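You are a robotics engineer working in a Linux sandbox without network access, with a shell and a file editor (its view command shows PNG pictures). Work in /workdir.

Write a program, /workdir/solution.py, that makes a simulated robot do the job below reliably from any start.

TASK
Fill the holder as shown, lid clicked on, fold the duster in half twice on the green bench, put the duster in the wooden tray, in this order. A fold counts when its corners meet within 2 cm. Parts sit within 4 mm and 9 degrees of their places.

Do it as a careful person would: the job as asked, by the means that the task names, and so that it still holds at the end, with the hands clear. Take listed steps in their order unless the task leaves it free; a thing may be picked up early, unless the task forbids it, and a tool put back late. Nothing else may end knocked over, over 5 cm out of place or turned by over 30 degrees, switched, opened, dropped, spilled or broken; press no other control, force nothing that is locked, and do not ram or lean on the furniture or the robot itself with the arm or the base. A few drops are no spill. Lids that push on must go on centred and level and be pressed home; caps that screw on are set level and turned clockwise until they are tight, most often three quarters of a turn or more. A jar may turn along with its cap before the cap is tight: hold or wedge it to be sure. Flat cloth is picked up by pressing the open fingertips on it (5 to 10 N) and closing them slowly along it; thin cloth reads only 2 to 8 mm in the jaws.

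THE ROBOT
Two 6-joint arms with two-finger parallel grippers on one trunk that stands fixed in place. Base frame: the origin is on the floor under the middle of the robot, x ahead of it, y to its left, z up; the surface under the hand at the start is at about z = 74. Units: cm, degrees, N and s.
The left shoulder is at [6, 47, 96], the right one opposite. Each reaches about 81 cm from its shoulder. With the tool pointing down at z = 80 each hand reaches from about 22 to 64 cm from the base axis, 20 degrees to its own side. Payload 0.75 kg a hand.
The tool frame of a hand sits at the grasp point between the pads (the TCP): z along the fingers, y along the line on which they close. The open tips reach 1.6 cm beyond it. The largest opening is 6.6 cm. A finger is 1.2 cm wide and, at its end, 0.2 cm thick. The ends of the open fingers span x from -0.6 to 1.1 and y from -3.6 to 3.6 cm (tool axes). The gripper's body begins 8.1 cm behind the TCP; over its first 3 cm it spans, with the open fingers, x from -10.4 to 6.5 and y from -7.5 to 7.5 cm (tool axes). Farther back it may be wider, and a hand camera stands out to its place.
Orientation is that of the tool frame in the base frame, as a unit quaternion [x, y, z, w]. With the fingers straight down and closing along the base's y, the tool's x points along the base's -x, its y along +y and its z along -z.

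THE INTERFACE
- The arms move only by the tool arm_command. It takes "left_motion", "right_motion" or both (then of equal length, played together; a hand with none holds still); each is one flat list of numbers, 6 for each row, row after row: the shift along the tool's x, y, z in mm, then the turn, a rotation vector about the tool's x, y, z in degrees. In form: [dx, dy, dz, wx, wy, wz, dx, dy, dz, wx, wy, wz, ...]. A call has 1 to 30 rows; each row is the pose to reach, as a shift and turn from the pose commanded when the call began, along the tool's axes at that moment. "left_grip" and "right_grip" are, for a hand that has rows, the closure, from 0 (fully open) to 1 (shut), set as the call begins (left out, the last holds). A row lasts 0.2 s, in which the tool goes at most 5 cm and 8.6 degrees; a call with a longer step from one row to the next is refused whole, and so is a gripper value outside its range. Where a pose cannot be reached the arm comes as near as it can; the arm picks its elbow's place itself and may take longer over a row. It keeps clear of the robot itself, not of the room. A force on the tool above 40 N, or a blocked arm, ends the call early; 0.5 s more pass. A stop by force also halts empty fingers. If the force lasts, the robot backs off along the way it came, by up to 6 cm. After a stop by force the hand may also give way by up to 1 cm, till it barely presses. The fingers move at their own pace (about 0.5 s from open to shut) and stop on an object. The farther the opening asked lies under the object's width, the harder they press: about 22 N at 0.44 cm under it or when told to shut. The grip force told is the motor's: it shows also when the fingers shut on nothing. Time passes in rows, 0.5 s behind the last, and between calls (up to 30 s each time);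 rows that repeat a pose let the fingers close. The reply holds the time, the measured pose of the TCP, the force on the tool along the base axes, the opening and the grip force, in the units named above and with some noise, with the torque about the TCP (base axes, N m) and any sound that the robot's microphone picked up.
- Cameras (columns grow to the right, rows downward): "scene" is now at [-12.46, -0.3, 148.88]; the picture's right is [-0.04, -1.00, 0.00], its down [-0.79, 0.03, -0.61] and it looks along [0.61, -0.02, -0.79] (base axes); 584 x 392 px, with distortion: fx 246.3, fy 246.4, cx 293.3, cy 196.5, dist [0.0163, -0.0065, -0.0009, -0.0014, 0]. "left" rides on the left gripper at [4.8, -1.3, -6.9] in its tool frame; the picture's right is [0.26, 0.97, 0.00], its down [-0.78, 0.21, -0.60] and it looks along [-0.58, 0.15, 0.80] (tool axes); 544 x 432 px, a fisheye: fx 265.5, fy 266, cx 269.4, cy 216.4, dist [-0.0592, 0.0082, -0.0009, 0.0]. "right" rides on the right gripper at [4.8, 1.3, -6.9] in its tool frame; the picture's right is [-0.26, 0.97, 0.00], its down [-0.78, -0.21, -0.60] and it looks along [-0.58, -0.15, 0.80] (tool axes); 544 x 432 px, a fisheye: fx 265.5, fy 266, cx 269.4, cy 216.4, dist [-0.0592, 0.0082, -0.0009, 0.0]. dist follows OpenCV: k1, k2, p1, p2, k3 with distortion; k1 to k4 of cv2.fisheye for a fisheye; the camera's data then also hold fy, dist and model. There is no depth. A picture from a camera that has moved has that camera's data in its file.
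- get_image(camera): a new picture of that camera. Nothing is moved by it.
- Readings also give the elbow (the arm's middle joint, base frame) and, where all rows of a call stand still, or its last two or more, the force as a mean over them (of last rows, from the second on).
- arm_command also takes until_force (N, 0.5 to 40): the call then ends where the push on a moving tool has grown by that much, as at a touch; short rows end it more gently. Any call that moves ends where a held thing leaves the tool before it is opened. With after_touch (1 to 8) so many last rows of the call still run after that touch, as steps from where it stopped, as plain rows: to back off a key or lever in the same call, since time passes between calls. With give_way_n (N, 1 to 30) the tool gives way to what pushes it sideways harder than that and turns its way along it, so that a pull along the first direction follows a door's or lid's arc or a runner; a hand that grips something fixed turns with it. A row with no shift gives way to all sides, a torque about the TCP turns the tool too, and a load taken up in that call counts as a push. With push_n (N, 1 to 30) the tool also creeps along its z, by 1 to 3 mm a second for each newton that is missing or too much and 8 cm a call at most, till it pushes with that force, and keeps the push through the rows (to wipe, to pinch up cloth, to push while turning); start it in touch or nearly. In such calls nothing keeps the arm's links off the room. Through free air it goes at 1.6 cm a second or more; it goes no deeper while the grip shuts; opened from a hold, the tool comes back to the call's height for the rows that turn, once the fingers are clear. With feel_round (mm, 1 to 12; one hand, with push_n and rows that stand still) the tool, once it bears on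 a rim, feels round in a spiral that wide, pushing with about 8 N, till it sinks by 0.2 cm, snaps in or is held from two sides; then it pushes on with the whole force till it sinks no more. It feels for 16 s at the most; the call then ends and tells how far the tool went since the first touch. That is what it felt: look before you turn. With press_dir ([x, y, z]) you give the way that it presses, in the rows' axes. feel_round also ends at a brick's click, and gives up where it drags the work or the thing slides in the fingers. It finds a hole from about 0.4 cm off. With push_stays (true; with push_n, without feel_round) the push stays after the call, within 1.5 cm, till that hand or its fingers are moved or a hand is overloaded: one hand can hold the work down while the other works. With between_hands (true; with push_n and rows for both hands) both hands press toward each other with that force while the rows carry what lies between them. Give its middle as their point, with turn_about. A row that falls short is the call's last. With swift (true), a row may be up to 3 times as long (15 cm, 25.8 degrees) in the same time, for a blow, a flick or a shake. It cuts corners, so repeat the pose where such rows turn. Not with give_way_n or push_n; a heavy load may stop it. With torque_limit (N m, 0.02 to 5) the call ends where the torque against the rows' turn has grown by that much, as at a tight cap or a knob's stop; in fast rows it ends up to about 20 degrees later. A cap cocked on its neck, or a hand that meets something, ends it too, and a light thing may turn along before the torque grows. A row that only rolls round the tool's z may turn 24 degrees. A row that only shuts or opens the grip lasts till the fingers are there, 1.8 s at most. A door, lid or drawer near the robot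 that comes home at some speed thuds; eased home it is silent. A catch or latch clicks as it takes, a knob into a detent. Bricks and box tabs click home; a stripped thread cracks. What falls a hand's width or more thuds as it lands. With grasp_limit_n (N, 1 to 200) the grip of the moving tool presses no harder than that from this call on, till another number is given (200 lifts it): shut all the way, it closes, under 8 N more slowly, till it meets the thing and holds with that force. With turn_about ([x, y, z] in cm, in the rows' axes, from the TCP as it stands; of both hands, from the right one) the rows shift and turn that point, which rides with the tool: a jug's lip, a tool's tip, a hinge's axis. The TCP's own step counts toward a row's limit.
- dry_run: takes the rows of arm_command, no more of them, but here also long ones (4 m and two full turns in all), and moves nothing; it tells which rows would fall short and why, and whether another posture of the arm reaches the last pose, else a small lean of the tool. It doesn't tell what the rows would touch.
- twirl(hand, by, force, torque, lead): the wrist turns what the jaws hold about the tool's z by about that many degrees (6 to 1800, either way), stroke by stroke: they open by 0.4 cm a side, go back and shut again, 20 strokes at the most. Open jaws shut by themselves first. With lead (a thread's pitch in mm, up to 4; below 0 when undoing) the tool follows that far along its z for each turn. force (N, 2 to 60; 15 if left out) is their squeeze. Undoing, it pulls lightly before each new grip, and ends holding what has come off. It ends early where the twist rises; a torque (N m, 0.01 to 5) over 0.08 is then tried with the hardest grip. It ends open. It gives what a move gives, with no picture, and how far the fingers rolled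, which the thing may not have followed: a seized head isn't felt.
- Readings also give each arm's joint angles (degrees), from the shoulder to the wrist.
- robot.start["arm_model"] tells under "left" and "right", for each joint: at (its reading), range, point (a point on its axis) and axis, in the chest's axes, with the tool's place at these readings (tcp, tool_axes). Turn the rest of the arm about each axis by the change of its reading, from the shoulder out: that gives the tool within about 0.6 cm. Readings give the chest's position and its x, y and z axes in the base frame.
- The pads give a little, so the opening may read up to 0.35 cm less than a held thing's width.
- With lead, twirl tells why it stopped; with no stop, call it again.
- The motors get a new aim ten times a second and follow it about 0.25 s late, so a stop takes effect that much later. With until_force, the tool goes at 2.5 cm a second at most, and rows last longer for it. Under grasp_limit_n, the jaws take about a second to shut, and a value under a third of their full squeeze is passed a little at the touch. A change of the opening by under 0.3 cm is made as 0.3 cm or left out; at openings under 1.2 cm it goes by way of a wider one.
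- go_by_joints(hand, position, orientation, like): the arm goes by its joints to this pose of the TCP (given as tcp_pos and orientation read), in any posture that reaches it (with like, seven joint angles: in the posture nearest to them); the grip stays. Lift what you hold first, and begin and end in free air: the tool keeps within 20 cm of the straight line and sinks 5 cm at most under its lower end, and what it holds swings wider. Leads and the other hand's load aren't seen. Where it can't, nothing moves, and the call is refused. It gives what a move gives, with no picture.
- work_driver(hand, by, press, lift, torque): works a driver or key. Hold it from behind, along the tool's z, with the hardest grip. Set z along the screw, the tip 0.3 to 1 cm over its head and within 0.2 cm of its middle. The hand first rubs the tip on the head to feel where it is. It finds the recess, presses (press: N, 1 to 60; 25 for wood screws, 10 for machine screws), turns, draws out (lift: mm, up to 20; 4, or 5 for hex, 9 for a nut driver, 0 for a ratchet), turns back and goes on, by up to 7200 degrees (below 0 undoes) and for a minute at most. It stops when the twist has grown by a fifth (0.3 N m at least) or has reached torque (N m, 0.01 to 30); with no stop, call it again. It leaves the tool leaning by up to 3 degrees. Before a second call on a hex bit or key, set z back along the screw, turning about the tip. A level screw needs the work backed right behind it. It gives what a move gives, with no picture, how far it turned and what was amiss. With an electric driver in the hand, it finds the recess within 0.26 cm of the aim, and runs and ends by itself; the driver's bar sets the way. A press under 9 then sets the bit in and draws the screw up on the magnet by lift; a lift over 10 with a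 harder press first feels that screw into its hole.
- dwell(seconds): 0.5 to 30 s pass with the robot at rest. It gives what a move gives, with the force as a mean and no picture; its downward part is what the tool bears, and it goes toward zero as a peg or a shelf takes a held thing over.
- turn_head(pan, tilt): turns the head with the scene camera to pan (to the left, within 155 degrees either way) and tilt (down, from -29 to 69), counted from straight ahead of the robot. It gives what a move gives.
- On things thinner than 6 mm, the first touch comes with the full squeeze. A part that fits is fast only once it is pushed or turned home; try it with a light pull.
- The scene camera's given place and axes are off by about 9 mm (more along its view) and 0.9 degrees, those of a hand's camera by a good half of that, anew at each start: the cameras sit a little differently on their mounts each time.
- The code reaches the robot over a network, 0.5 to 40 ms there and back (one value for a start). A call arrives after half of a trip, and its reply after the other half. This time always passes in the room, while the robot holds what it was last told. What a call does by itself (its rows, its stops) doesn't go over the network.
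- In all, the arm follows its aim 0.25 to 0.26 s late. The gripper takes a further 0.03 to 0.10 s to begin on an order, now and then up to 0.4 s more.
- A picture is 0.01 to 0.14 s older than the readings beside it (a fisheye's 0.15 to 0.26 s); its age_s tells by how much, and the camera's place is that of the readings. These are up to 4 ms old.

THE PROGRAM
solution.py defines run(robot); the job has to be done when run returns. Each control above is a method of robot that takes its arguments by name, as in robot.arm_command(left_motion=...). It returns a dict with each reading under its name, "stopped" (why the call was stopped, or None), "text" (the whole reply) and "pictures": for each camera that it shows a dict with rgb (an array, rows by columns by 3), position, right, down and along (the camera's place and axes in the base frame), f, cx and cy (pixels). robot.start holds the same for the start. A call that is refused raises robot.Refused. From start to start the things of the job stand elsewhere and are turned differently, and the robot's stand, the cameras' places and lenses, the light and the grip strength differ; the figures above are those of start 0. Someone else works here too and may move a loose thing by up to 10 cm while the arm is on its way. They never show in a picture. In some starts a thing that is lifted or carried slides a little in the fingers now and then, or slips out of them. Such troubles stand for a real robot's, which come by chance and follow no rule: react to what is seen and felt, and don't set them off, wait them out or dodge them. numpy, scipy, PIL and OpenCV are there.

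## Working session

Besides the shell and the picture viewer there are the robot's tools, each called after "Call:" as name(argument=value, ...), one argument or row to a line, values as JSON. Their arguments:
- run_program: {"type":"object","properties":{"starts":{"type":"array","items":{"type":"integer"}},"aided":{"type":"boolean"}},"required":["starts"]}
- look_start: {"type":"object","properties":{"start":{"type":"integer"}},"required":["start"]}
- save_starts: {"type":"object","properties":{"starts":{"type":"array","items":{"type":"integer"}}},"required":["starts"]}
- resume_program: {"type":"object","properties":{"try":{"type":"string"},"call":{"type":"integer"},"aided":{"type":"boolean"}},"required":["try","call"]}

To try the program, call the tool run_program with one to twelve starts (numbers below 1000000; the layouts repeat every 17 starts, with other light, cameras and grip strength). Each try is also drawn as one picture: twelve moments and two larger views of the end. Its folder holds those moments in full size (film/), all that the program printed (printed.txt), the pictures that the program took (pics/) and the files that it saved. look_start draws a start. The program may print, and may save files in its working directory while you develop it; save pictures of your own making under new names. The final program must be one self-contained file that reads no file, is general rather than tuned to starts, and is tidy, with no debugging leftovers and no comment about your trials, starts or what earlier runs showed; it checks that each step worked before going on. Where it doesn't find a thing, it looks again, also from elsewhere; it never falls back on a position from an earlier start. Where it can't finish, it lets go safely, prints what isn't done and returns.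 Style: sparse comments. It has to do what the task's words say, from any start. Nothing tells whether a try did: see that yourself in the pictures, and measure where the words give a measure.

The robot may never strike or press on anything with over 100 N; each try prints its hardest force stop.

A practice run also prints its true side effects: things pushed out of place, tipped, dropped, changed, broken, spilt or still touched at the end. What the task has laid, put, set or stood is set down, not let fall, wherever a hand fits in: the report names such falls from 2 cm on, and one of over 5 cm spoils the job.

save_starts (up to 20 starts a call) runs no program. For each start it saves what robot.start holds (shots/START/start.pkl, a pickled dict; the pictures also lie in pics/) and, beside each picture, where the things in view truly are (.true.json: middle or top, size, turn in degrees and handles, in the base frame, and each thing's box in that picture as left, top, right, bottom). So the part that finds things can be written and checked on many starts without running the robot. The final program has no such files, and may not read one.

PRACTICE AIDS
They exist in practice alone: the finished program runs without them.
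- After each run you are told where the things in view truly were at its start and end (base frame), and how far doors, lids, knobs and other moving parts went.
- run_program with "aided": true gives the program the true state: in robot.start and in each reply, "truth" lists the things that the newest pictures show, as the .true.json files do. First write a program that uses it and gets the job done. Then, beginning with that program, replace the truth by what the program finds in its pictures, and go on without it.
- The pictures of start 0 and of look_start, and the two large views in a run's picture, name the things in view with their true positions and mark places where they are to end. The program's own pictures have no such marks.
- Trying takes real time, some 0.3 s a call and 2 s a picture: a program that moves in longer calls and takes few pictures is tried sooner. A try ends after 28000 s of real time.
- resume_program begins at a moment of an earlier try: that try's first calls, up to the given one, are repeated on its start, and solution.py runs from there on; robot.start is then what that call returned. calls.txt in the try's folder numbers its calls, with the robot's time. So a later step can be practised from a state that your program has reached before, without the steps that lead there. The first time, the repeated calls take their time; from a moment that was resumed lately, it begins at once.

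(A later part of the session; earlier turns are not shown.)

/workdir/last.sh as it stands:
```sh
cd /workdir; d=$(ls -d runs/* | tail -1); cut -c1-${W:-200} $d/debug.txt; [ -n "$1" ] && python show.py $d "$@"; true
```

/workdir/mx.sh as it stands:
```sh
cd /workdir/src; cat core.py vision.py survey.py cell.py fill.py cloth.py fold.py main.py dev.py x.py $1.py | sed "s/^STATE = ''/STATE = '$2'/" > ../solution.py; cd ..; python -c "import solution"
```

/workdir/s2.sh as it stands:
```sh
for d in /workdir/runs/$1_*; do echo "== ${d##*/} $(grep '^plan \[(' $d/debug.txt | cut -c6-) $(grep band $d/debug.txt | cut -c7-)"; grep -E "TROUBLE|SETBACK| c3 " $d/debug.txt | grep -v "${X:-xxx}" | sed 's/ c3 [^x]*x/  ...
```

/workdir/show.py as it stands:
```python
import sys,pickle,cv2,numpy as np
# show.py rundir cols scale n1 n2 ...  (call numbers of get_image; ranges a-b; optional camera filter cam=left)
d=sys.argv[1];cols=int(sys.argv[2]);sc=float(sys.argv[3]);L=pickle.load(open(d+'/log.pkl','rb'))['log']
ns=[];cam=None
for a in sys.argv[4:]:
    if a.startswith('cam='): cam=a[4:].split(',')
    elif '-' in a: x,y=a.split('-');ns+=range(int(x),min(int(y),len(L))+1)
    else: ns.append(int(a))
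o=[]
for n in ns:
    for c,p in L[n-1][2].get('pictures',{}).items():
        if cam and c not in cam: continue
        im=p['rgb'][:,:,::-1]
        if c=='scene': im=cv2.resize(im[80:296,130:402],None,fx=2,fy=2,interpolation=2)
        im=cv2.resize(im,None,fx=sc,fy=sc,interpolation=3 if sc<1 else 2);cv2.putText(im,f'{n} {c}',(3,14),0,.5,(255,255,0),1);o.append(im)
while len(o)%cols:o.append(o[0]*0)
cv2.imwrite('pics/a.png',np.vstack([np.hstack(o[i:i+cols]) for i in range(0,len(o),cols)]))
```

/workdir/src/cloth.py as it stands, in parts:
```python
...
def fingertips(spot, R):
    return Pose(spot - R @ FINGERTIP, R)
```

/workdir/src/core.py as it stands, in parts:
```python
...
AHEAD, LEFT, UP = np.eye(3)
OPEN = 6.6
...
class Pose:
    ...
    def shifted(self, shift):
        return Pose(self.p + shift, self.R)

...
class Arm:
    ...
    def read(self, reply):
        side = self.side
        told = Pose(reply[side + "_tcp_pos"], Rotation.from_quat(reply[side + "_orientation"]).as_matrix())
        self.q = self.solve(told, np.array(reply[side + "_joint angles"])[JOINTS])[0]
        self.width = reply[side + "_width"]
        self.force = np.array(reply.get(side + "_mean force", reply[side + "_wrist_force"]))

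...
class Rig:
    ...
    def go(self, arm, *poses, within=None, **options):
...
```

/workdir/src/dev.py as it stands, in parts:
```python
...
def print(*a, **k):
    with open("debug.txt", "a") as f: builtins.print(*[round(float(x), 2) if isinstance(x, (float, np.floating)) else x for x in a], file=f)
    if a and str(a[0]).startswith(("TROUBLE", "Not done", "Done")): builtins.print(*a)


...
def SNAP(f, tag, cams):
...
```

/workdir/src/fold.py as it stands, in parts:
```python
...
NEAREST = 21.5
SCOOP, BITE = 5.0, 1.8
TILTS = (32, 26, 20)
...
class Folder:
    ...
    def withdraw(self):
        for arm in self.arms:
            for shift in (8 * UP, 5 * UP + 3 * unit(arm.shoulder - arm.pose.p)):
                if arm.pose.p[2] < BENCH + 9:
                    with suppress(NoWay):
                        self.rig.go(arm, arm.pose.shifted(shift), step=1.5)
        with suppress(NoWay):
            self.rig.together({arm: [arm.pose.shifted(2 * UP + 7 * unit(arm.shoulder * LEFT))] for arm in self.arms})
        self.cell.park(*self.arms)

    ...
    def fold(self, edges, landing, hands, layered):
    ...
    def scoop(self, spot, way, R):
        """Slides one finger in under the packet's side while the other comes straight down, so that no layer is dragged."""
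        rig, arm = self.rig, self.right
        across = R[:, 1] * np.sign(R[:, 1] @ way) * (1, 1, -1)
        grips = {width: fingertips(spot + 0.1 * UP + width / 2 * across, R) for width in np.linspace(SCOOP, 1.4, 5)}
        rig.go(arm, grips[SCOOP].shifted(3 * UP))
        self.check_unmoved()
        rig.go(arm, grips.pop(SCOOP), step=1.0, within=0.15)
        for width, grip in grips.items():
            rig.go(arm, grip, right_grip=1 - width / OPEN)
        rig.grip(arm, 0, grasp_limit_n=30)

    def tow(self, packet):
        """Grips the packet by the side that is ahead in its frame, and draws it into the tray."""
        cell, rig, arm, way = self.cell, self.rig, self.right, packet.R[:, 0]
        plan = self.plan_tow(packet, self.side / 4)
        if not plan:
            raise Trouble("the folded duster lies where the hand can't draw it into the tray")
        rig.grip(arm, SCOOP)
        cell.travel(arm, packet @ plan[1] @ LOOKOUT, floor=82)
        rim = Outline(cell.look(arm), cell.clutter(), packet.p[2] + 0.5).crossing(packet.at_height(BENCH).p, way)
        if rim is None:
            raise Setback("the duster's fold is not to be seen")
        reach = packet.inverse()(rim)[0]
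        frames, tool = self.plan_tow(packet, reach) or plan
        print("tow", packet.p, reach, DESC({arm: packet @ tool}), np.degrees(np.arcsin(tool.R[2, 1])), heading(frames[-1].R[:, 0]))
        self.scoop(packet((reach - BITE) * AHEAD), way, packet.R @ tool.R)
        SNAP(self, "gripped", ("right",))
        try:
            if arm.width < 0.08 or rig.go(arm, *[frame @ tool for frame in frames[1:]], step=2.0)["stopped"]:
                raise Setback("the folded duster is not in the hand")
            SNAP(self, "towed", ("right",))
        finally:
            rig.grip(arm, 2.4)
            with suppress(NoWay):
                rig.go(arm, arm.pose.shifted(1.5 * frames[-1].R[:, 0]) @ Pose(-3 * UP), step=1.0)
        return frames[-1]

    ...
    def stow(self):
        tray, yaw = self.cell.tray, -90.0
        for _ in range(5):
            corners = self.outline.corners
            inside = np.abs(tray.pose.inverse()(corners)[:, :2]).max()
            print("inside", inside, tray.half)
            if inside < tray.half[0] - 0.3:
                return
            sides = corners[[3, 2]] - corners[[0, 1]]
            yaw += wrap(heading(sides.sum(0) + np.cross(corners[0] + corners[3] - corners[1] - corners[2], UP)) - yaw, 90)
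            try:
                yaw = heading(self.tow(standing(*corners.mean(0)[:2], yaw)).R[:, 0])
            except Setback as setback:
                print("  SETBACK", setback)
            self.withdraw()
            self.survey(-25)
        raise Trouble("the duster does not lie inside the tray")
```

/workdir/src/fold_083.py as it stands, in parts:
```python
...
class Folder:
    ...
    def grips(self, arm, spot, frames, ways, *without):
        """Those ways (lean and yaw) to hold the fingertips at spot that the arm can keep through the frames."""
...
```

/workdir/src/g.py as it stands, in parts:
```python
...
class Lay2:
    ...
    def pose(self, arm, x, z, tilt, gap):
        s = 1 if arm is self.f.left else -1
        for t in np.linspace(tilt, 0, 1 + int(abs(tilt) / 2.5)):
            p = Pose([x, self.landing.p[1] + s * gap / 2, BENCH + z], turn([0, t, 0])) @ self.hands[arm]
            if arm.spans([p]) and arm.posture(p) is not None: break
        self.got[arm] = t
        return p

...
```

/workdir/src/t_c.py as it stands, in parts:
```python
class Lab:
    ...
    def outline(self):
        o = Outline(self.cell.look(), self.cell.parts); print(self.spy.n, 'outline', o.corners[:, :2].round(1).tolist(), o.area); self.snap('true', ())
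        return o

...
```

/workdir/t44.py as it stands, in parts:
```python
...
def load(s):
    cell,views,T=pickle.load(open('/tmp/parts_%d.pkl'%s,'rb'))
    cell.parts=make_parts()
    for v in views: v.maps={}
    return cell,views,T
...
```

```bash
cd /workdir; sh last.sh
```

```text
2 outline area 321 ext 17.5 16.7 c3 28.5 2.7 x 0.3 0 -0.3 y 1.1 0.1 0.1 ALL 1.2
inside 42.25 (12.5, 12.5)
tow [36.88 -5.94 74.  ] 7.96 [(-4, 0)] 32.0 -79.06
15 gripped c3 28.5 2.7 x 0.3 0 -0.3 y 1.1 0.1 0.1 ALL 1.2 w 3.33 0.0
  SETBACK the folded duster is not in the hand
23 outline area 317 ext 17.6 16.3 c3 28.4 2.2 x 0.3 0 -0.3 y 1.3 0.1 0.1 ALL 1.4
inside 42.05 (12.5, 12.5)
tow [36.69 -6.   74.  ] 8.76 [(-3, 0)] 32.0 -79.06
35 gripped c3 28.4 2.2 x 0.3 0 -0.3 y 1.3 0.1 0.1 ALL 1.4 w 3.33 0.0
  SETBACK the folded duster is not in the hand
43 outline area 318 ext 17.3 16.6 c3 28.4 2.1 x 0.3 0 -0.3 y 1.4 0.1 0.1 ALL 1.4
inside 42.2 (12.5, 12.5)
tow [36.88 -6.12 74.  ] 8.77 [(-3, 0)] 32.0 -79.06
55 gripped c3 28.4 2.1 x 0.3 0 -0.3 y 1.4 0.1 0.1 ALL 1.4 w 3.33 0.0
  SETBACK the folded duster is not in the hand
63 outline area 318 ext 17.4 16.5 c3 28.4 2.0 x 0.3 0 -0.3 y 1.4 0 0 ALL 1.5
inside 42.01 (12.5, 12.5)
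tow [36.69 -6.19 74.  ] 8.83 [(-4, 0)] 26.0 -79.06
76 gripped c3 28.4 2.0 x 0.3 0 -0.3 y 1.4 0 0 ALL 1.5 w 3.33 0.0
  SETBACK the folded duster is not in the hand
84 outline area 319 ext 17.5 16.4 c3 28.3 1.8 x 0.4 0 -0.3 y 1.5 -0.1 0 ALL 1.7
inside 41.81 (12.5, 12.5)
tow [36.62 -6.44 74.  ] 8.83 [(-4, 0)] 26.0 -79.06
97 gripped c3 28.3 1.8 x 0.4 0 -0.3 y 1.5 -0.1 0 ALL 1.7 w 3.33 0.0
  SETBACK the folded duster is not in the hand
105 outline area 317 ext 17.7 16.3 c3 28.3 1.7 x 0.4 0 -0.3 y 1.6 -0.1 -0.1 ALL 1.8
TROUBLE the duster does not lie inside the tray
```

```bash
cd /workdir; ls runs/084_start14/pics | head -30; python show.py runs/084_start14 3 0.8 0-8
```

```text
132_scene.json
132_scene.png
135_right.json
135_right.png
137_scene.json
137_scene.png
145_right.json
145_right.png
154_scene.json
154_scene.png
157_right.json
157_right.png
159_scene.json
159_scene.png
166_right.json
166_right.png
175_scene.json
175_scene.png
178_right.json
178_right.png
180_scene.json
180_scene.png
187_right.json
187_right.png
196_scene.json
196_scene.png
199_right.json
199_right.png
201_scene.json
201_scene.png
```

View /workdir/pics/a.png

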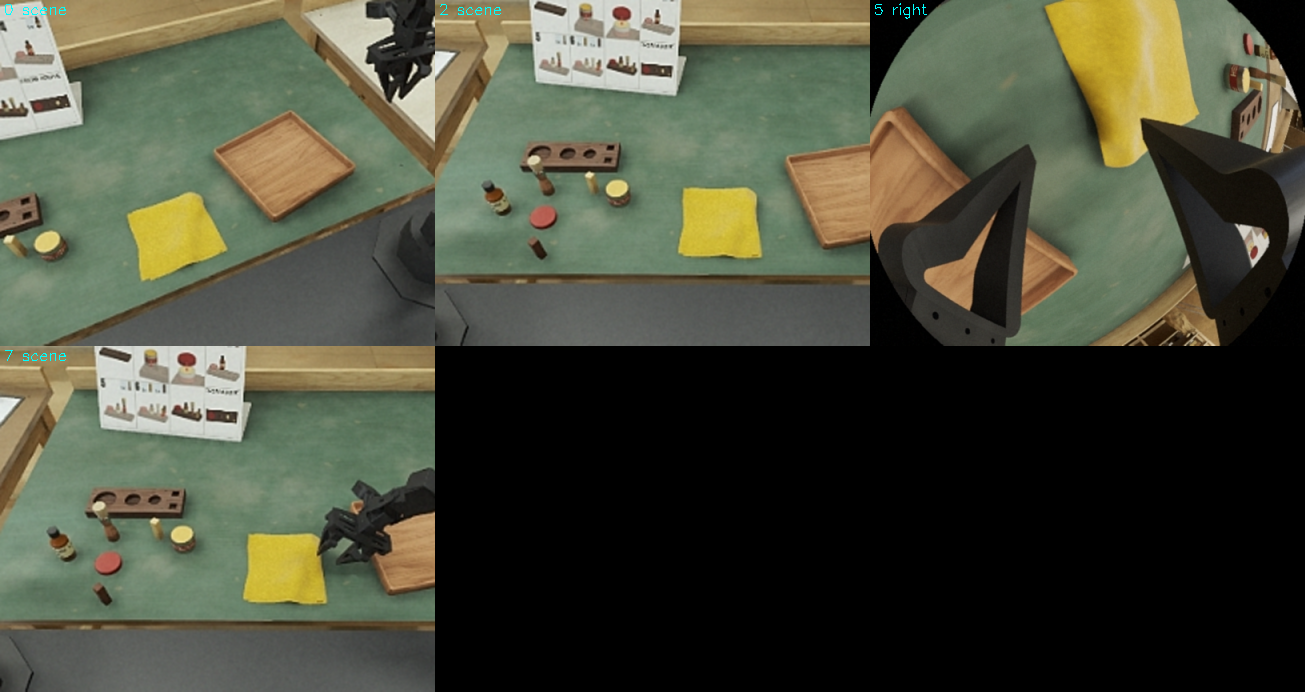

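```bash
cd /workdir; python - <<'EOF'
import cv2, numpy as np, pickle
d='runs/084_start14/pics/'
ims=[cv2.imread(d+n) for n in ('135_right.png','145_right.png','166_right.png')]
cv2.imwrite('pics/a.png', np.hstack([cv2.resize(i[0:300,120:460],None,fx=1.4,fy=1.4) for i in ims]))
L=pickle.load(open('runs/084_start14/log.pkl','rb'))['log']
for n,(name,kw,r) in enumerate(L[:16]):
    if name=='arm_command': print(n+1, r['right_tcp_pos'], r['right_width'], r['right_wrist_force'], kw.get('right_grip'))
EOF
```

```text
3 [30.41, -50.42, 102.25] 5.0 [-1.6, 0.5, 0.5] 0.24242424242424243
4 [37.31, -18.96, 84.79] 5.0 [1.3, 0.2, -0.1] None
6 [37.73, -15.13, 80.12] 5.0 [0.3, -0.4, -1.5] None
8 [37.89, -14.95, 77.39] 5.0 [0.8, -0.3, 0.5] None
9 [37.74, -14.96, 77.32] 5.0 [-0.1, -0.4, 0.1] None
10 [37.73, -14.81, 77.1] 4.1 [-1.9, -0.6, 1.4] 0.3787878787878788
11 [38.09, -14.19, 76.93] 3.19 [-0.1, 0.0, 1.0] 0.5151515151515151
12 [37.81, -14.03, 76.61] 2.3 [-2.4, -2.5, 3.0] 0.6515151515151516
13 [37.93, -13.16, 76.49] 1.37 [-1.9, -1.6, 2.8] 0.7878787878787878
14 [37.86, -13.29, 76.4] 0.0 [-1.8, -0.6, 0.7] 1.0
16 [37.97, -12.88, 76.77] 2.36 [-0.3, -0.2, 5.4] 0.6363636363636364
```

View /workdir/pics/a.png

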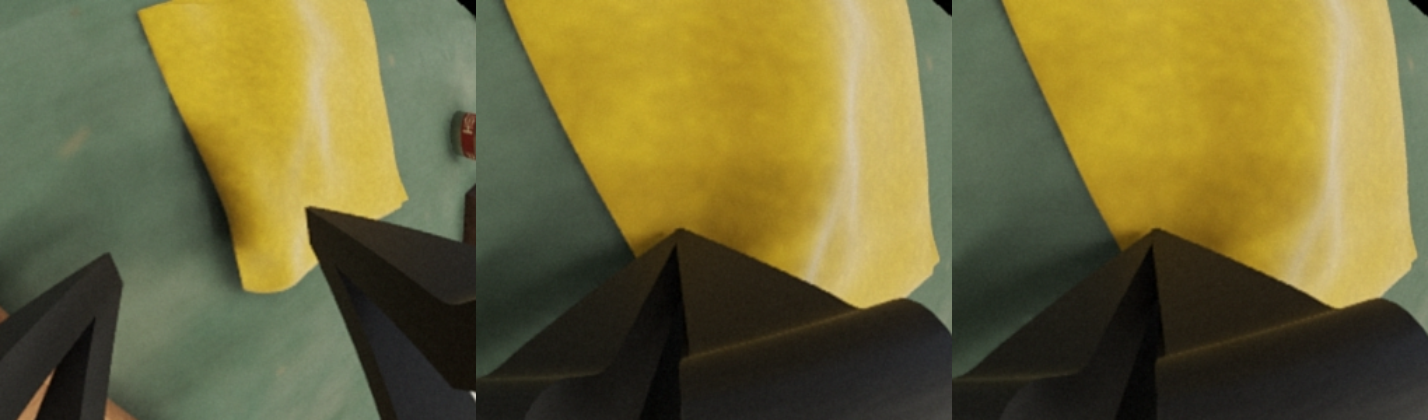

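```bash
cd /workdir; grep bear runs/068_start14/debug.txt; python - <<'EOF'
s = open('src/fold.py').read()
s = s.replace("SCOOP, BITE = 5.0, 1.8", "SCOOP, BITE, LOW = 5.0, 1.8, -0.25")
s = s.replace("fingertips(spot + 0.1 * UP + width / 2 * across, R)", "fingertips(spot + LOW * UP + width / 2 * across, R)")
s = s.replace('''        rig.go(arm, grips.pop(SCOOP), step=1.0, within=0.15)
        for width, grip in grips.items():
            rig.go(arm, grip, right_grip=1 - width / OPEN)
''', '''        rig.go(arm, grips[SCOOP].shifted(0.6 * UP), step=1.0, within=0.15)
        for width, grip in grips.items():
            rig.go(arm, grip, right_grip=1 - width / OPEN, pressing=True)
            print('   ', width, arm.force, arm.pose.p - grip.p)
            if width < 2.5: SNAP(self, 'mid', ('right',))
''')
s = s.replace('''            rig.grip(arm, 2.4)
            with suppress(NoWay):
                rig.go(arm, arm.pose.shifted(1.5 * frames[-1].R[:, 0]) @ Pose(-3 * UP), step=1.0)
''', '''            with suppress(NoWay):
                rig.go(arm, arm.pose.shifted(0.6 * UP), arm.pose.shifted(0.6 * UP) @ Pose(-3 * UP), step=0.3, right_grip=1 - 2.4 / OPEN)
            rig.grip(arm, 2.4)
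''')
s = s.replace("for _ in range(5):\n            corners = self.outline.corners", "for _ in range(2):\n            corners = self.outline.corners")
open('src/fold.py', 'w').write(s)
EOF
sh mx.sh x5 ""
```

```text
   bear 1 [0.03 0.12 0.2 ] tilt 0.07 F [-0.09  0.07 10.92]
   bear 0 [ 0.01 -0.11  0.05] tilt -0.1 F [ 0.5  -0.07  7.48]
   bear 1 [0.03 0.1  0.2 ] tilt 0.03 F [0.34 0.79 5.77]
   bear 0 [ 0.   -0.03  0.17] tilt -0.2 F [-2.25 -2.73  9.9 ]
```

Call:
resume_program(
  try="068_start14",
  call=102,
  aided=true,
)

```text
start 14: the program ran to its end; ended at 295 s after 51 calls; force stops 0; side effects: none; picture: runs/085_start14/film.png
truly, at the start (base frame, cm): polish tin middle [42.9, 17.9, 76.1], turned -173.0 degrees; lemon oil bottle middle [39.8, 43.7, 78.7], turned 147.0 degrees; round wax brush middle [44.9, 34.7, 79.6], turned -68.0 degrees; pale filler stick middle [45.1, 24.0, 77.1], turned -115.0 degrees; dark filler stick middle [28.2, 32.2, 77.1], turned -125.0 degrees; red lid middle [37.4, 34.0, 74.6], turned -174.0 degrees; duster middle [47.0, -3.1, 74.0], its own corners [[29.7, 14.9, 74.1], [29.4, -19.5, 74.1], [63.5, -20.3, 74.1], [63.8, 14.0, 74.1]], 100% lying open; green bench top [65.0, -3.0, 74.0], turned -90.0 degrees; wooden tray top [44.2, -36.3, 74.5], turned -78.0 degrees
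truly, at the end (base frame, cm): polish tin middle [42.9, 17.9, 76.1], turned -173.0 degrees; lemon oil bottle middle [39.8, 43.7, 78.7], turned 147.0 degrees; round wax brush middle [44.9, 34.7, 79.6], turned -68.0 degrees; pale filler stick middle [45.1, 24.0, 77.1], turned -115.0 degrees; dark filler stick middle [28.2, 32.2, 77.1], turned -125.0 degrees; red lid middle [37.4, 34.0, 74.6], turned -174.0 degrees; duster middle [36.7, -4.8, 74.6], its own corners [[28.8, 3.7, 74.1], [28.4, 2.6, 74.4], [28.2, 2.5, 74.3], [28.4, 2.4, 74.2]], 27% lying open; green bench top [65.0, -3.0, 74.0], turned -90.0 degrees; wooden tray top [44.2, -36.3, 74.5], turned -78.0 degrees; wooden tray middle [44.2, -36.3, 75.5], turned -78.0 degrees
TROUBLE the duster does not lie inside the tray
```

```bash
cd /workdir; sh last.sh 3 0.8 2-9 cam=right
```

```text
2 outline area 321 ext 17.5 16.7 c3 28.5 2.7 x 0.3 0 -0.3 y 1.1 0.1 0.1 ALL 1.2
inside 42.25 (12.5, 12.5)
tow [36.88 -5.94 74.  ] 7.83 [(-4, 0)] 32.0 -79.06
    5.0 [-3.2 -3.9  7.5] [0.1  0.05 0.37]
    4.1 [-4.1 -4.   7.6] [ 0.2  -0.28  0.38]
    3.2 [-4.6 -5.3  7. ] [ 0.19 -0.38  0.38]
    2.3 [-4.3 -4.7  5.9] [ 0.23 -0.32  0.39]
13 mid c3 28.5 2.7 x 0.3 0 -0.3 y 1.1 0.1 0 ALL 1.3
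    1.4 [-1.2 -0.8  1. ] [0.41 0.24 0.5 ]
15 mid c3 28.5 2.7 x 0.3 0 -0.3 y 1.1 0.1 0.1 ALL 1.2
17 gripped c3 28.5 2.7 x 0.3 0 -0.3 y 1.1 0.1 0.1 ALL 1.2 w 3.33 0.0
  SETBACK the folded duster is not in the hand
25 outline area 317 ext 17.3 16.6 c3 28.5 2.6 x 0.3 0 -0.3 y 1.2 0.1 0.1 ALL 1.3
inside 42.45 (12.5, 12.5)
tow [36.88 -5.62 74.  ] 8.56 [(-3, 0)] 32.0 -79.06
    5.0 [-1.6 -3.1  4.6] [0.05 0.02 0.38]
    4.1 [-5.2 -5.1  6.6] [ 0.04 -0.27  0.38]
    3.2 [-5.  -4.8  5.9] [ 0.03 -0.31  0.37]
    2.3 [-4.2 -5.7  6.5] [ 0.03 -0.31  0.38]
39 mid c3 28.5 2.6 x 0.3 0 -0.3 y 1.2 0.1 0.1 ALL 1.3
    1.4 [-1.2 -0.6  1.5] [0.21 0.13 0.48]
41 mid c3 28.5 2.6 x 0.3 0 -0.3 y 1.2 0.1 0.1 ALL 1.3
43 gripped c3 28.5 2.6 x 0.3 0 -0.3 y 1.2 0.1 0.1 ALL 1.3 w 3.33 0.0
  SETBACK the folded duster is not in the hand
51 outline area 317 ext 17.5 16.2 c3 28.4 2.4 x 0.4 0 -0.2 y 1.3 0.2 0.1 ALL 1.4
TROUBLE the duster does not lie inside the tray
```

```bash
cd /workdir; python - <<'EOF'
import cv2, numpy as np, glob
fs=sorted(glob.glob('runs/085_start14/pics/*right.png'))
ims=[cv2.imread(n) for n in fs]
t=[cv2.resize(i[40:280,140:420],None,fx=1.3,fy=1.3) for i in ims]
cv2.imwrite('pics/a.png', np.vstack([np.hstack(t[:4]),np.hstack(t[4:8])]))
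EOF
```

```text
(no output)
```

View /workdir/pics/a.png

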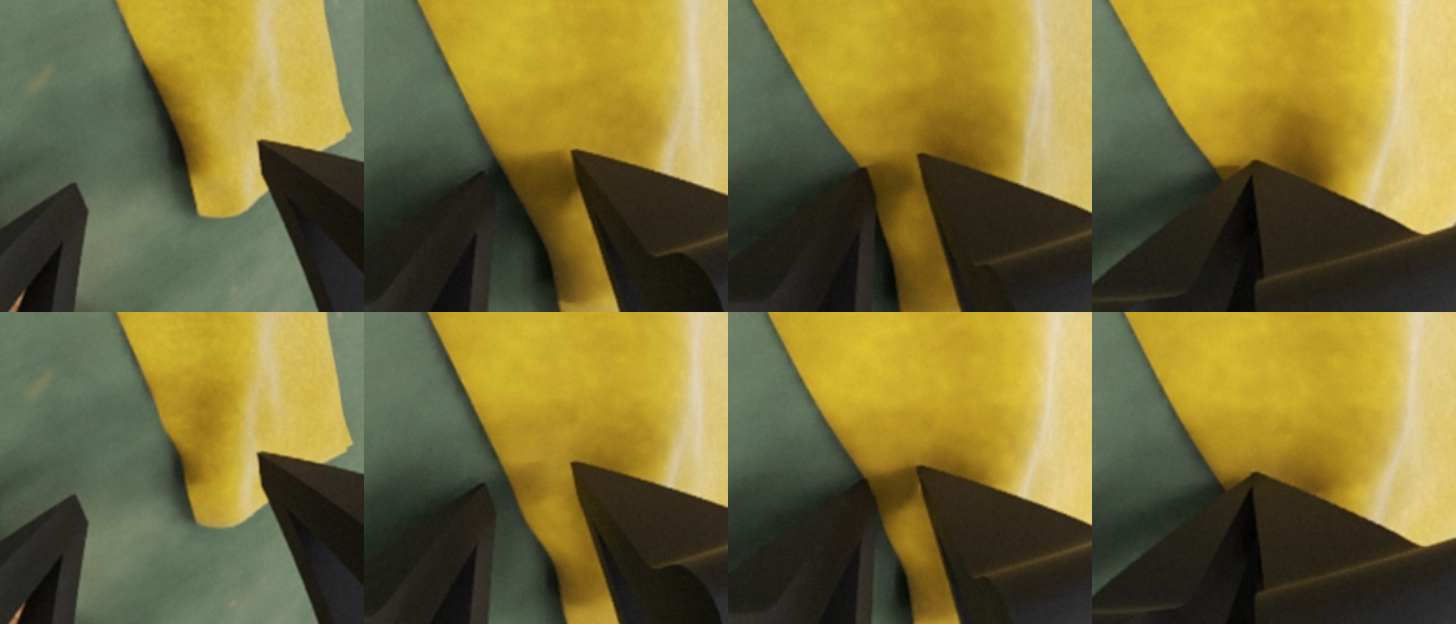

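```bash
cd /workdir; for s in 4 8 9 14 2 3; do echo == $s; grep -E " c3 |band|plan" runs/068_start$s/debug.txt | cut -c1-140 | head -12; done
```

```text
== 4
41 outline area 1178 ext 34.3 33.5 c3 60.7 10.7 c0 -34.0 1.7 c1-2 -34.2 1.5 c2 -0.8 -34.2
plan [0. 0. 0.] [29.5 -5.5 74. ] [(-92, 0), (88, 0)]
56 pinched c3 58.6 10.9 c0 -29.9 1.4 c1-2 -30 1.3 c2 -0.7 -34.3 w 0.73 0.32
60 hanging c3 21.4 11.7 c0 -0.2 0.8 c1-2 -0.6 0.6 c2 0.3 -34.1 w 0.22 0.22
68 outline area 612 ext 17.7 33.9 c3 29.6 11.8 c0 -0.6 0.6 c1-2 -0.2 0.6 c2 -0.7 -34.4
plan [0. 0. 0.] [29. -5. 74.] [(0, 15), (0, 0)]
  band [0.22 0.12] [1.24 1.52]
86 pinched c3 29.1 9.9 c0 -0.4 0.6 c1-2 0.2 0.4 c2 -0.9 -30.1 w 0.3 0.22
91 hanging c3 22.4 3.1 x 0.2 -4.3 -1.7 y 0.4 -1.3 -2.2 z 0.4 1.7 -0.2 ALL 5.0 w 0.27 0.22
99 outline area 306 ext 16.5 16.3 c3 28.2 2.5 x 0.8 0.8 -0.4 y 1.3 -0.5 -1.1 ALL 2.7
109 gripped c3 27.9 2.2 x 0.8 2.1 -0.3 y 1.3 -0.6 -1.5 ALL 3.0 w 3.27 0.68
112 towed c3 45.8 -30.2 x 0 2.8 -0.3 y 1.2 -0.9 -1.8 ALL 3.5
== 8
41 outline area 1201 ext 34.7 33.5 c3 64.6 11.8 c0 -34.1 1.6 c1-2 -34.1 1.5 c2 -0.8 -34.2
plan [0. 0. 0.] [29.5 -5.5 74. ] [(-91, 0), (89, 0)]
58 pinched c3 62.3 12.0 c0 -29.6 1.4 c1-2 -30.1 1.3 c2 -0.5 -34.3 w 0.23 0.26
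62 hanging c3 20.8 11.4 c0 -0.1 0.9 c1-2 -0.7 0.6 c2 0.5 -33.9 w 0.23 0.23
70 outline area 619 ext 17.3 34.3 c3 29.4 11.5 c0 -0.5 0.8 c1-2 -0.2 0.6 c2 -0.4 -34.2
plan [0. 0. 0.] [29.01 -5.   74.  ] [(1, 15), (1, 0)]
  band [0.22 0.2 ] [1.14 1.44]
86 pinched c3 29.0 9.7 c0 -0.2 0.7 c1-2 -0.1 0.6 c2 -0.6 -30.3 w 0.26 0.2
91 hanging c3 21.5 2.5 x 1.8 -3.6 -2.0 y 0.6 -1.2 -1.5 z 0.7 1.5 -0.1 ALL 5.7 w 0.26 0.17
101 outline area 331 ext 18.2 15.9 c3 28.1 1.8 x 0.7 0.6 -0.5 y 0.9 0.6 0.5 ALL 1.3
110 gripped c3 28.6 1.3 x 0.4 1.6 0.3 y 1.1 0.1 0 ALL 1.6 w 3.37 0.23
113 towed c3 60.9 -31.2 x 0.1 1.8 0.4 y 1.3 -0.7 -0.8 ALL 2.6
== 9
41 outline area 1192 ext 34.6 33.7 c3 59.7 15.0 c0 -34.2 -1.8 c1-2 -34.2 -1.8 c2 2.5 -34.3
plan [0. 0. 0.] [29.5 -5.5 74. ] [(-85, 0), (95, 0)]
55 pinched c3 57.5 14.7 c0 -29.9 -1.4 c1-2 -29.7 -1.5 c2 2.4 -34.2 w 0.55 0.22
59 hanging c3 20.8 11.7 c0 -0.1 0.9 c1-2 -1.1 0.8 c2 0.7 -34.1 w 0.2 0.2
67 outline area 615 ext 17.5 34.0 c3 29.8 11.9 c0 -0.5 0.7 c1-2 -0.4 0.7 c2 -0.6 -34.4
plan [0. 0. 0.] [29.26 -5.   74.  ] [(1, 15), (1, 0)]
  band [0.17 0.13] [1.15 1.45]
83 pinched c3 28.8 9.9 c0 -0.7 0.5 c1-2 0 0.4 c2 0.1 -30.1 w 0.29 0.2
88 hanging c3 21.3 3.7 x 0.6 -1.5 -1.9 y 0.5 0.4 0.5 z 0.2 3.0 0.1 ALL 3.5 w 0.26 0.18
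96 outline area 308 ext 16.9 15.9 c3 28.6 3.4 x 0.5 3.0 0 y 1.1 0.8 0.8 ALL 3.1
106 gripped c3 29.1 3.1 x 0.3 4.0 0.5 y 1.2 -0.2 -0.1 ALL 4.0 w 3.26 0.22
109 towed c3 62.4 -33.2 x -0.4 4.1 0.5 y 1.7 -0.1 -0.3 ALL 4.8
== 14
42 outline area 1200 ext 34.7 33.8 c3 63.8 14.0 c0 -34.1 0.9 c1-2 -34.1 0.8 c2 -0.3 -34.3
plan [0. 0. 0.] [29.5 -4.  74. ] [(-91, 0), (89, 0)]
58 pinched c3 61.6 14.0 c0 -29.8 0.9 c1-2 -30 0.8 c2 -0.1 -34.3 w 0.21 0.21
62 hanging c3 20.7 14.0 c0 -0.1 0.8 c1-2 -0.3 0.7 c2 0.7 -34.2 w 0.21 0.21
70 outline area 624 ext 17.4 34.1 c3 29.3 14.0 c0 -0.4 0.6 c1-2 -0.3 0.6 c2 0 -34.4
plan [0. 0. 0.] [29. -5. 74.] [(1, 15), (1, 0)]
  band [0.26 0.13] [1.15 1.46]
88 pinched c3 28.9 12.1 c0 -0.1 0.6 c1-2 -0.1 0.9 c2 0.2 -30.5 w 0.65 0.27
93 hanging c3 21.9 3.2 x 0.2 -2.7 -1.7 y 0.3 -1.0 -1.0 z 0.2 0.6 -0.1 ALL 3.2 w 0.23 0.21
101 outline area 322 ext 17.5 16.6 c3 28.5 2.7 x 0.3 0 -0.3 y 1.1 0.1 0.1 ALL 1.2
111 gripped c3 29.0 2.1 x 0.1 1.6 -0.2 y 1.2 -0.8 -0.2 ALL 2.5 w 3.33 0.23
113 towed c3 49.4 -24.9 x -0.1 1.7 -0.2 y 1.3 -1.9 -0.8 ALL 3.6
== 2
42 outline area 1169 ext 34.1 33.6 c3 73.1 8.0 c0 -34.2 0.1 c1-2 -34.1 0 c2 0.5 -34.3
plan [-3.  0.  0.] [32.5 -8.5 74. ] [(-89, 18), (91, 0)]
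69 outline area 1166 ext 34.5 33.3 c3 69.0 8.7 c0 -34.2 -0.5 c1-2 -34.2 -0.6 c2 1.2 -34.3
plan [0. 0. 0.] [32.5 -8.5 74. ] [(-88, 18), (92, 0)]
85 pinched c3 66.7 8.6 c0 -29.7 -0.5 c1-2 -29.7 -0.5 c2 1.5 -34.3 w 0.2 0.17
89 hanging c3 25.4 8.1 c0 -0.1 1.5 c1-2 -0.7 0.5 c2 0.5 -33.1 w 0.2 0.17
97 outline area 598 ext 17.3 34.1 c3 32.3 8.6 c0 -0.5 1.0 c1-2 -0.3 0.5 c2 -0.1 -33.9
plan [0. 0. 0.] [32.02 -5.   74.  ] [(2, 25), (2, 0)]
  band [0.11 0.18] [1.06 1.35]
113 pinched c3 32.0 6.9 c0 -0.4 0.7 c1-2 -0.1 0.4 c2 -0.1 -30.3 w 0.22 0.2
118 hanging c3 26.7 2.9 x 0.1 -2.5 -2.5 y 0.2 -0.5 -0.3 z 0 0.5 -0.1 ALL 2.7 w 0.24 0.18
126 outline area 306 ext 17.0 16.4 c3 31.1 2.1 x 0.2 0.3 0 y 0.7 0.6 0.5 ALL 0.7
== 3
42 outline area 1178 ext 33.7 33.6 c3 54.8 20 c0 -34.0 -2.6 c1-2 -34.0 -2.7 c2 3.3 -34.1
plan [0. 0. 0.] [28. -4. 74.] [(-86, 0), (94, 0)]
56 pinched c3 52.7 19.9 c0 -29.8 -2.3 c1-2 -29.9 -2.3 c2 3.4 -34.2 w 0.52 0.2
59 hanging c3 21.1 13.2 c0 -0.2 0.7 c1-2 -0.6 0.7 c2 0.4 -34.3 w 0.18 0.2
67 outline area 616 ext 17.4 34.1 c3 27.7 13.4 c0 -0.6 0.7 c1-2 -0.3 0.7 c2 -0.8 -34.4
plan [0. 0. 0.] [27.25 -5.   74.  ] [(0, 15), (0, 0)]
  band [0.17 0.07] [0. 0.]
87 pinched c3 27.2 11.6 c0 -0.6 0.4 c1-2 -0.1 0.6 c2 -0.7 -30.5 w 0.24 0.18
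92 hanging c3 21.1 2.5 x 0 -1.6 -1.0 y 0.3 -0.2 -0.6 z 0.2 0.7 -0.1 ALL 1.8 w 0.22 0.18
100 outline area 326 ext 17.4 16.3 c3 26.2 1.8 x 0.7 0.2 -0.6 y 1.0 0.7 0 ALL 1.6
111 gripped c3 27.7 1.2 x 0.5 0.4 -0.7 y 1.1 0.5 0 ALL 1.6 w 3.32 0.32
114 towed c3 53.5 -26.2 x 0.4 0.3 -0.9 y 1.4 0.5 -0.2 ALL 2.0
```

```bash
cd /workdir; for d in runs/07[5-9]* runs/08[0-3]*; do echo "== ${d##*/}"; grep -E " c3 |inside" $d/debug.txt | sed 's/ c3 [^x]*x/ x/; s/area.*ext//; s/ w .*//' | cut -c1-100; done
```

```text
== 075_start8
2 laid x 0.8 1.0 -0.3 y 1.0 0.5 0.6 ALL 1.3
6 left off x 0.8 1.0 -0.3 y 0.9 0.5 0.6 ALL 1.3
10 low x 0.8 0.9 -0.4 y 1.0 0.3 0.2 ALL 1.5
14 open x 0.7 0.7 -0.4 y 1.0 0.3 0.3 ALL 1.3
18 down x 0.8 0.8 -0.3 y 1.0 0.3 0.3 ALL 1.3
20 gripped x 0.7 0.8 -0.4 y 1.2 0 -0.1 ALL 1.7
22 tow [ 52. -23.   2.] x 0.8 0.6 -0.5 y 0.9 -0.7 -0.4 ALL 1.8
24 tow [ 60. -38.   7.] x 0.4 0.9 -0.2 y 1.3 -0.3 -0.5 ALL 2.0
26 tow [ 55. -51.   2.] x 0.2 0.9 -0.3 y 1.2 -0.6 -0.6 ALL 1.9
34 outline  15.7 15.7 x 0.3 0.8 -0.3 y 1.2 -0.4 -0.5 ALL 1.8
inside 12.64 -62.46
== 076_start2
2 laid x 0.2 0.5 0 y 0.7 0.6 0.5 ALL 0.8
== 077_start3
2 laid x 0.7 0.3 -0.6 y 1.0 0.8 0 ALL 1.6
6 left off x 0.7 0.2 -0.6 y 1.0 0.8 0 ALL 1.6
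11 low x 0.7 0.3 -0.6 y 1.1 0.6 -0.1 ALL 1.8
15 open x 0.7 0.3 -0.5 y 1.1 0.6 -0.1 ALL 1.7
18 down x 0.7 0.3 -0.5 y 1.1 0.6 -0.1 ALL 1.7
20 gripped x 0.7 0.5 -0.4 y 1.3 -0.2 -0.4 ALL 2.0
22 tow [ 38. -26.   7.] x 0.6 0.6 -0.3 y 1.3 -0.3 -0.7 ALL 2.2
24 tow [ 41. -40.   7.] x 0.5 0.3 -0.4 y 1.3 -0.4 -0.7 ALL 2.2
26 tow [ 56. -40.   2.] x 0.5 0.5 -0.4 y 1.4 -0.5 -0.8 ALL 2.4
33 outline  16.0 17.3 x 0.5 0.6 -0.4 y 1.4 -0.5 -0.8 ALL 2.4
inside 10.28 14.94
== 078_start3
2 outline  17.3 16.3 x 0.7 0.2 -0.6 y 1.0 0.7 0 ALL 1.6
9 down [5.8 3.9 3.8] x 0.7 0.2 -0.6 y 1.0 0.7 0 ALL 1.6
14 near [-0.06 -0.03  0.06] x 0.7 0.3 -0.5 y 1.1 0.7 0 ALL 1.6
16 gripped x 0.7 0.4 -0.4 y 1.1 0.6 -0.1 ALL 1.6
18 tow
20 tow
22 tow
29 outline  16.6 17.6 x 0.6 0.2 -0.3 y 1.4 0.4 -0.3 ALL 1.9
inside 10.3 14.94
== 079_start3
2 outline  16.9 16.8 x 0.7 0.2 -0.6 y 1.0 0.7 0 ALL 1.6
9 down [2.4 0.6 1.5] x 0.7 0.2 -0.6 y 1.0 0.7 0 ALL 1.6
14 near [-0.02 -0.01  0.01] x 0.7 0.3 -0.5 y 1.1 0.7 0 ALL 1.6
16 gripped x 0.6 0.4 -0.4 y 1.1 0.5 -0.2 ALL 1.6
== 080_start3
2 outline  16.9 16.8 x 0.7 0.2 -0.6 y 1.0 0.7 0 ALL 1.6
== 081_start14
2 outline  17.5 16.7 x 0.3 0 -0.3 y 1.1 0.1 0.1 ALL 1.2
== 082_start3
2 outline  16.9 16.8 x 0.7 0.2 -0.6 y 1.0 0.7 0 ALL 1.6
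9 down [1.2 0.2 0.9] x 0.7 0.2 -0.6 y 1.0 0.7 0 ALL 1.6
15 gripped x 0.7 0.2 -0.6 y 1.0 0.7 0 ALL 1.6
17 tow
19 tow
21 tow
28 outline  16.3 17.9 x 0.2 0.1 -0.3 y 1.5 -0.2 -1.1 ALL 2.6
inside 10.25 14.94
== 083_start3
2 outline  16.9 16.8 x 0.7 0.2 -0.6 y 1.0 0.7 0 ALL 1.6
12 down [ 0.1  0.4 -0.4] x 0.7 0.2 -0.6 y 1.0 0.7 0 ALL 1.6
18 gripped x 0.7 0.8 -0.6 y 1.2 0 0.1 ALL 1.7
20 tow
22 tow
24 tow
31 outline  16.0 17.6 x 0.6 1.1 -0.5 y 1.4 0.1 0 ALL 1.8
inside 9.44 14.94
```

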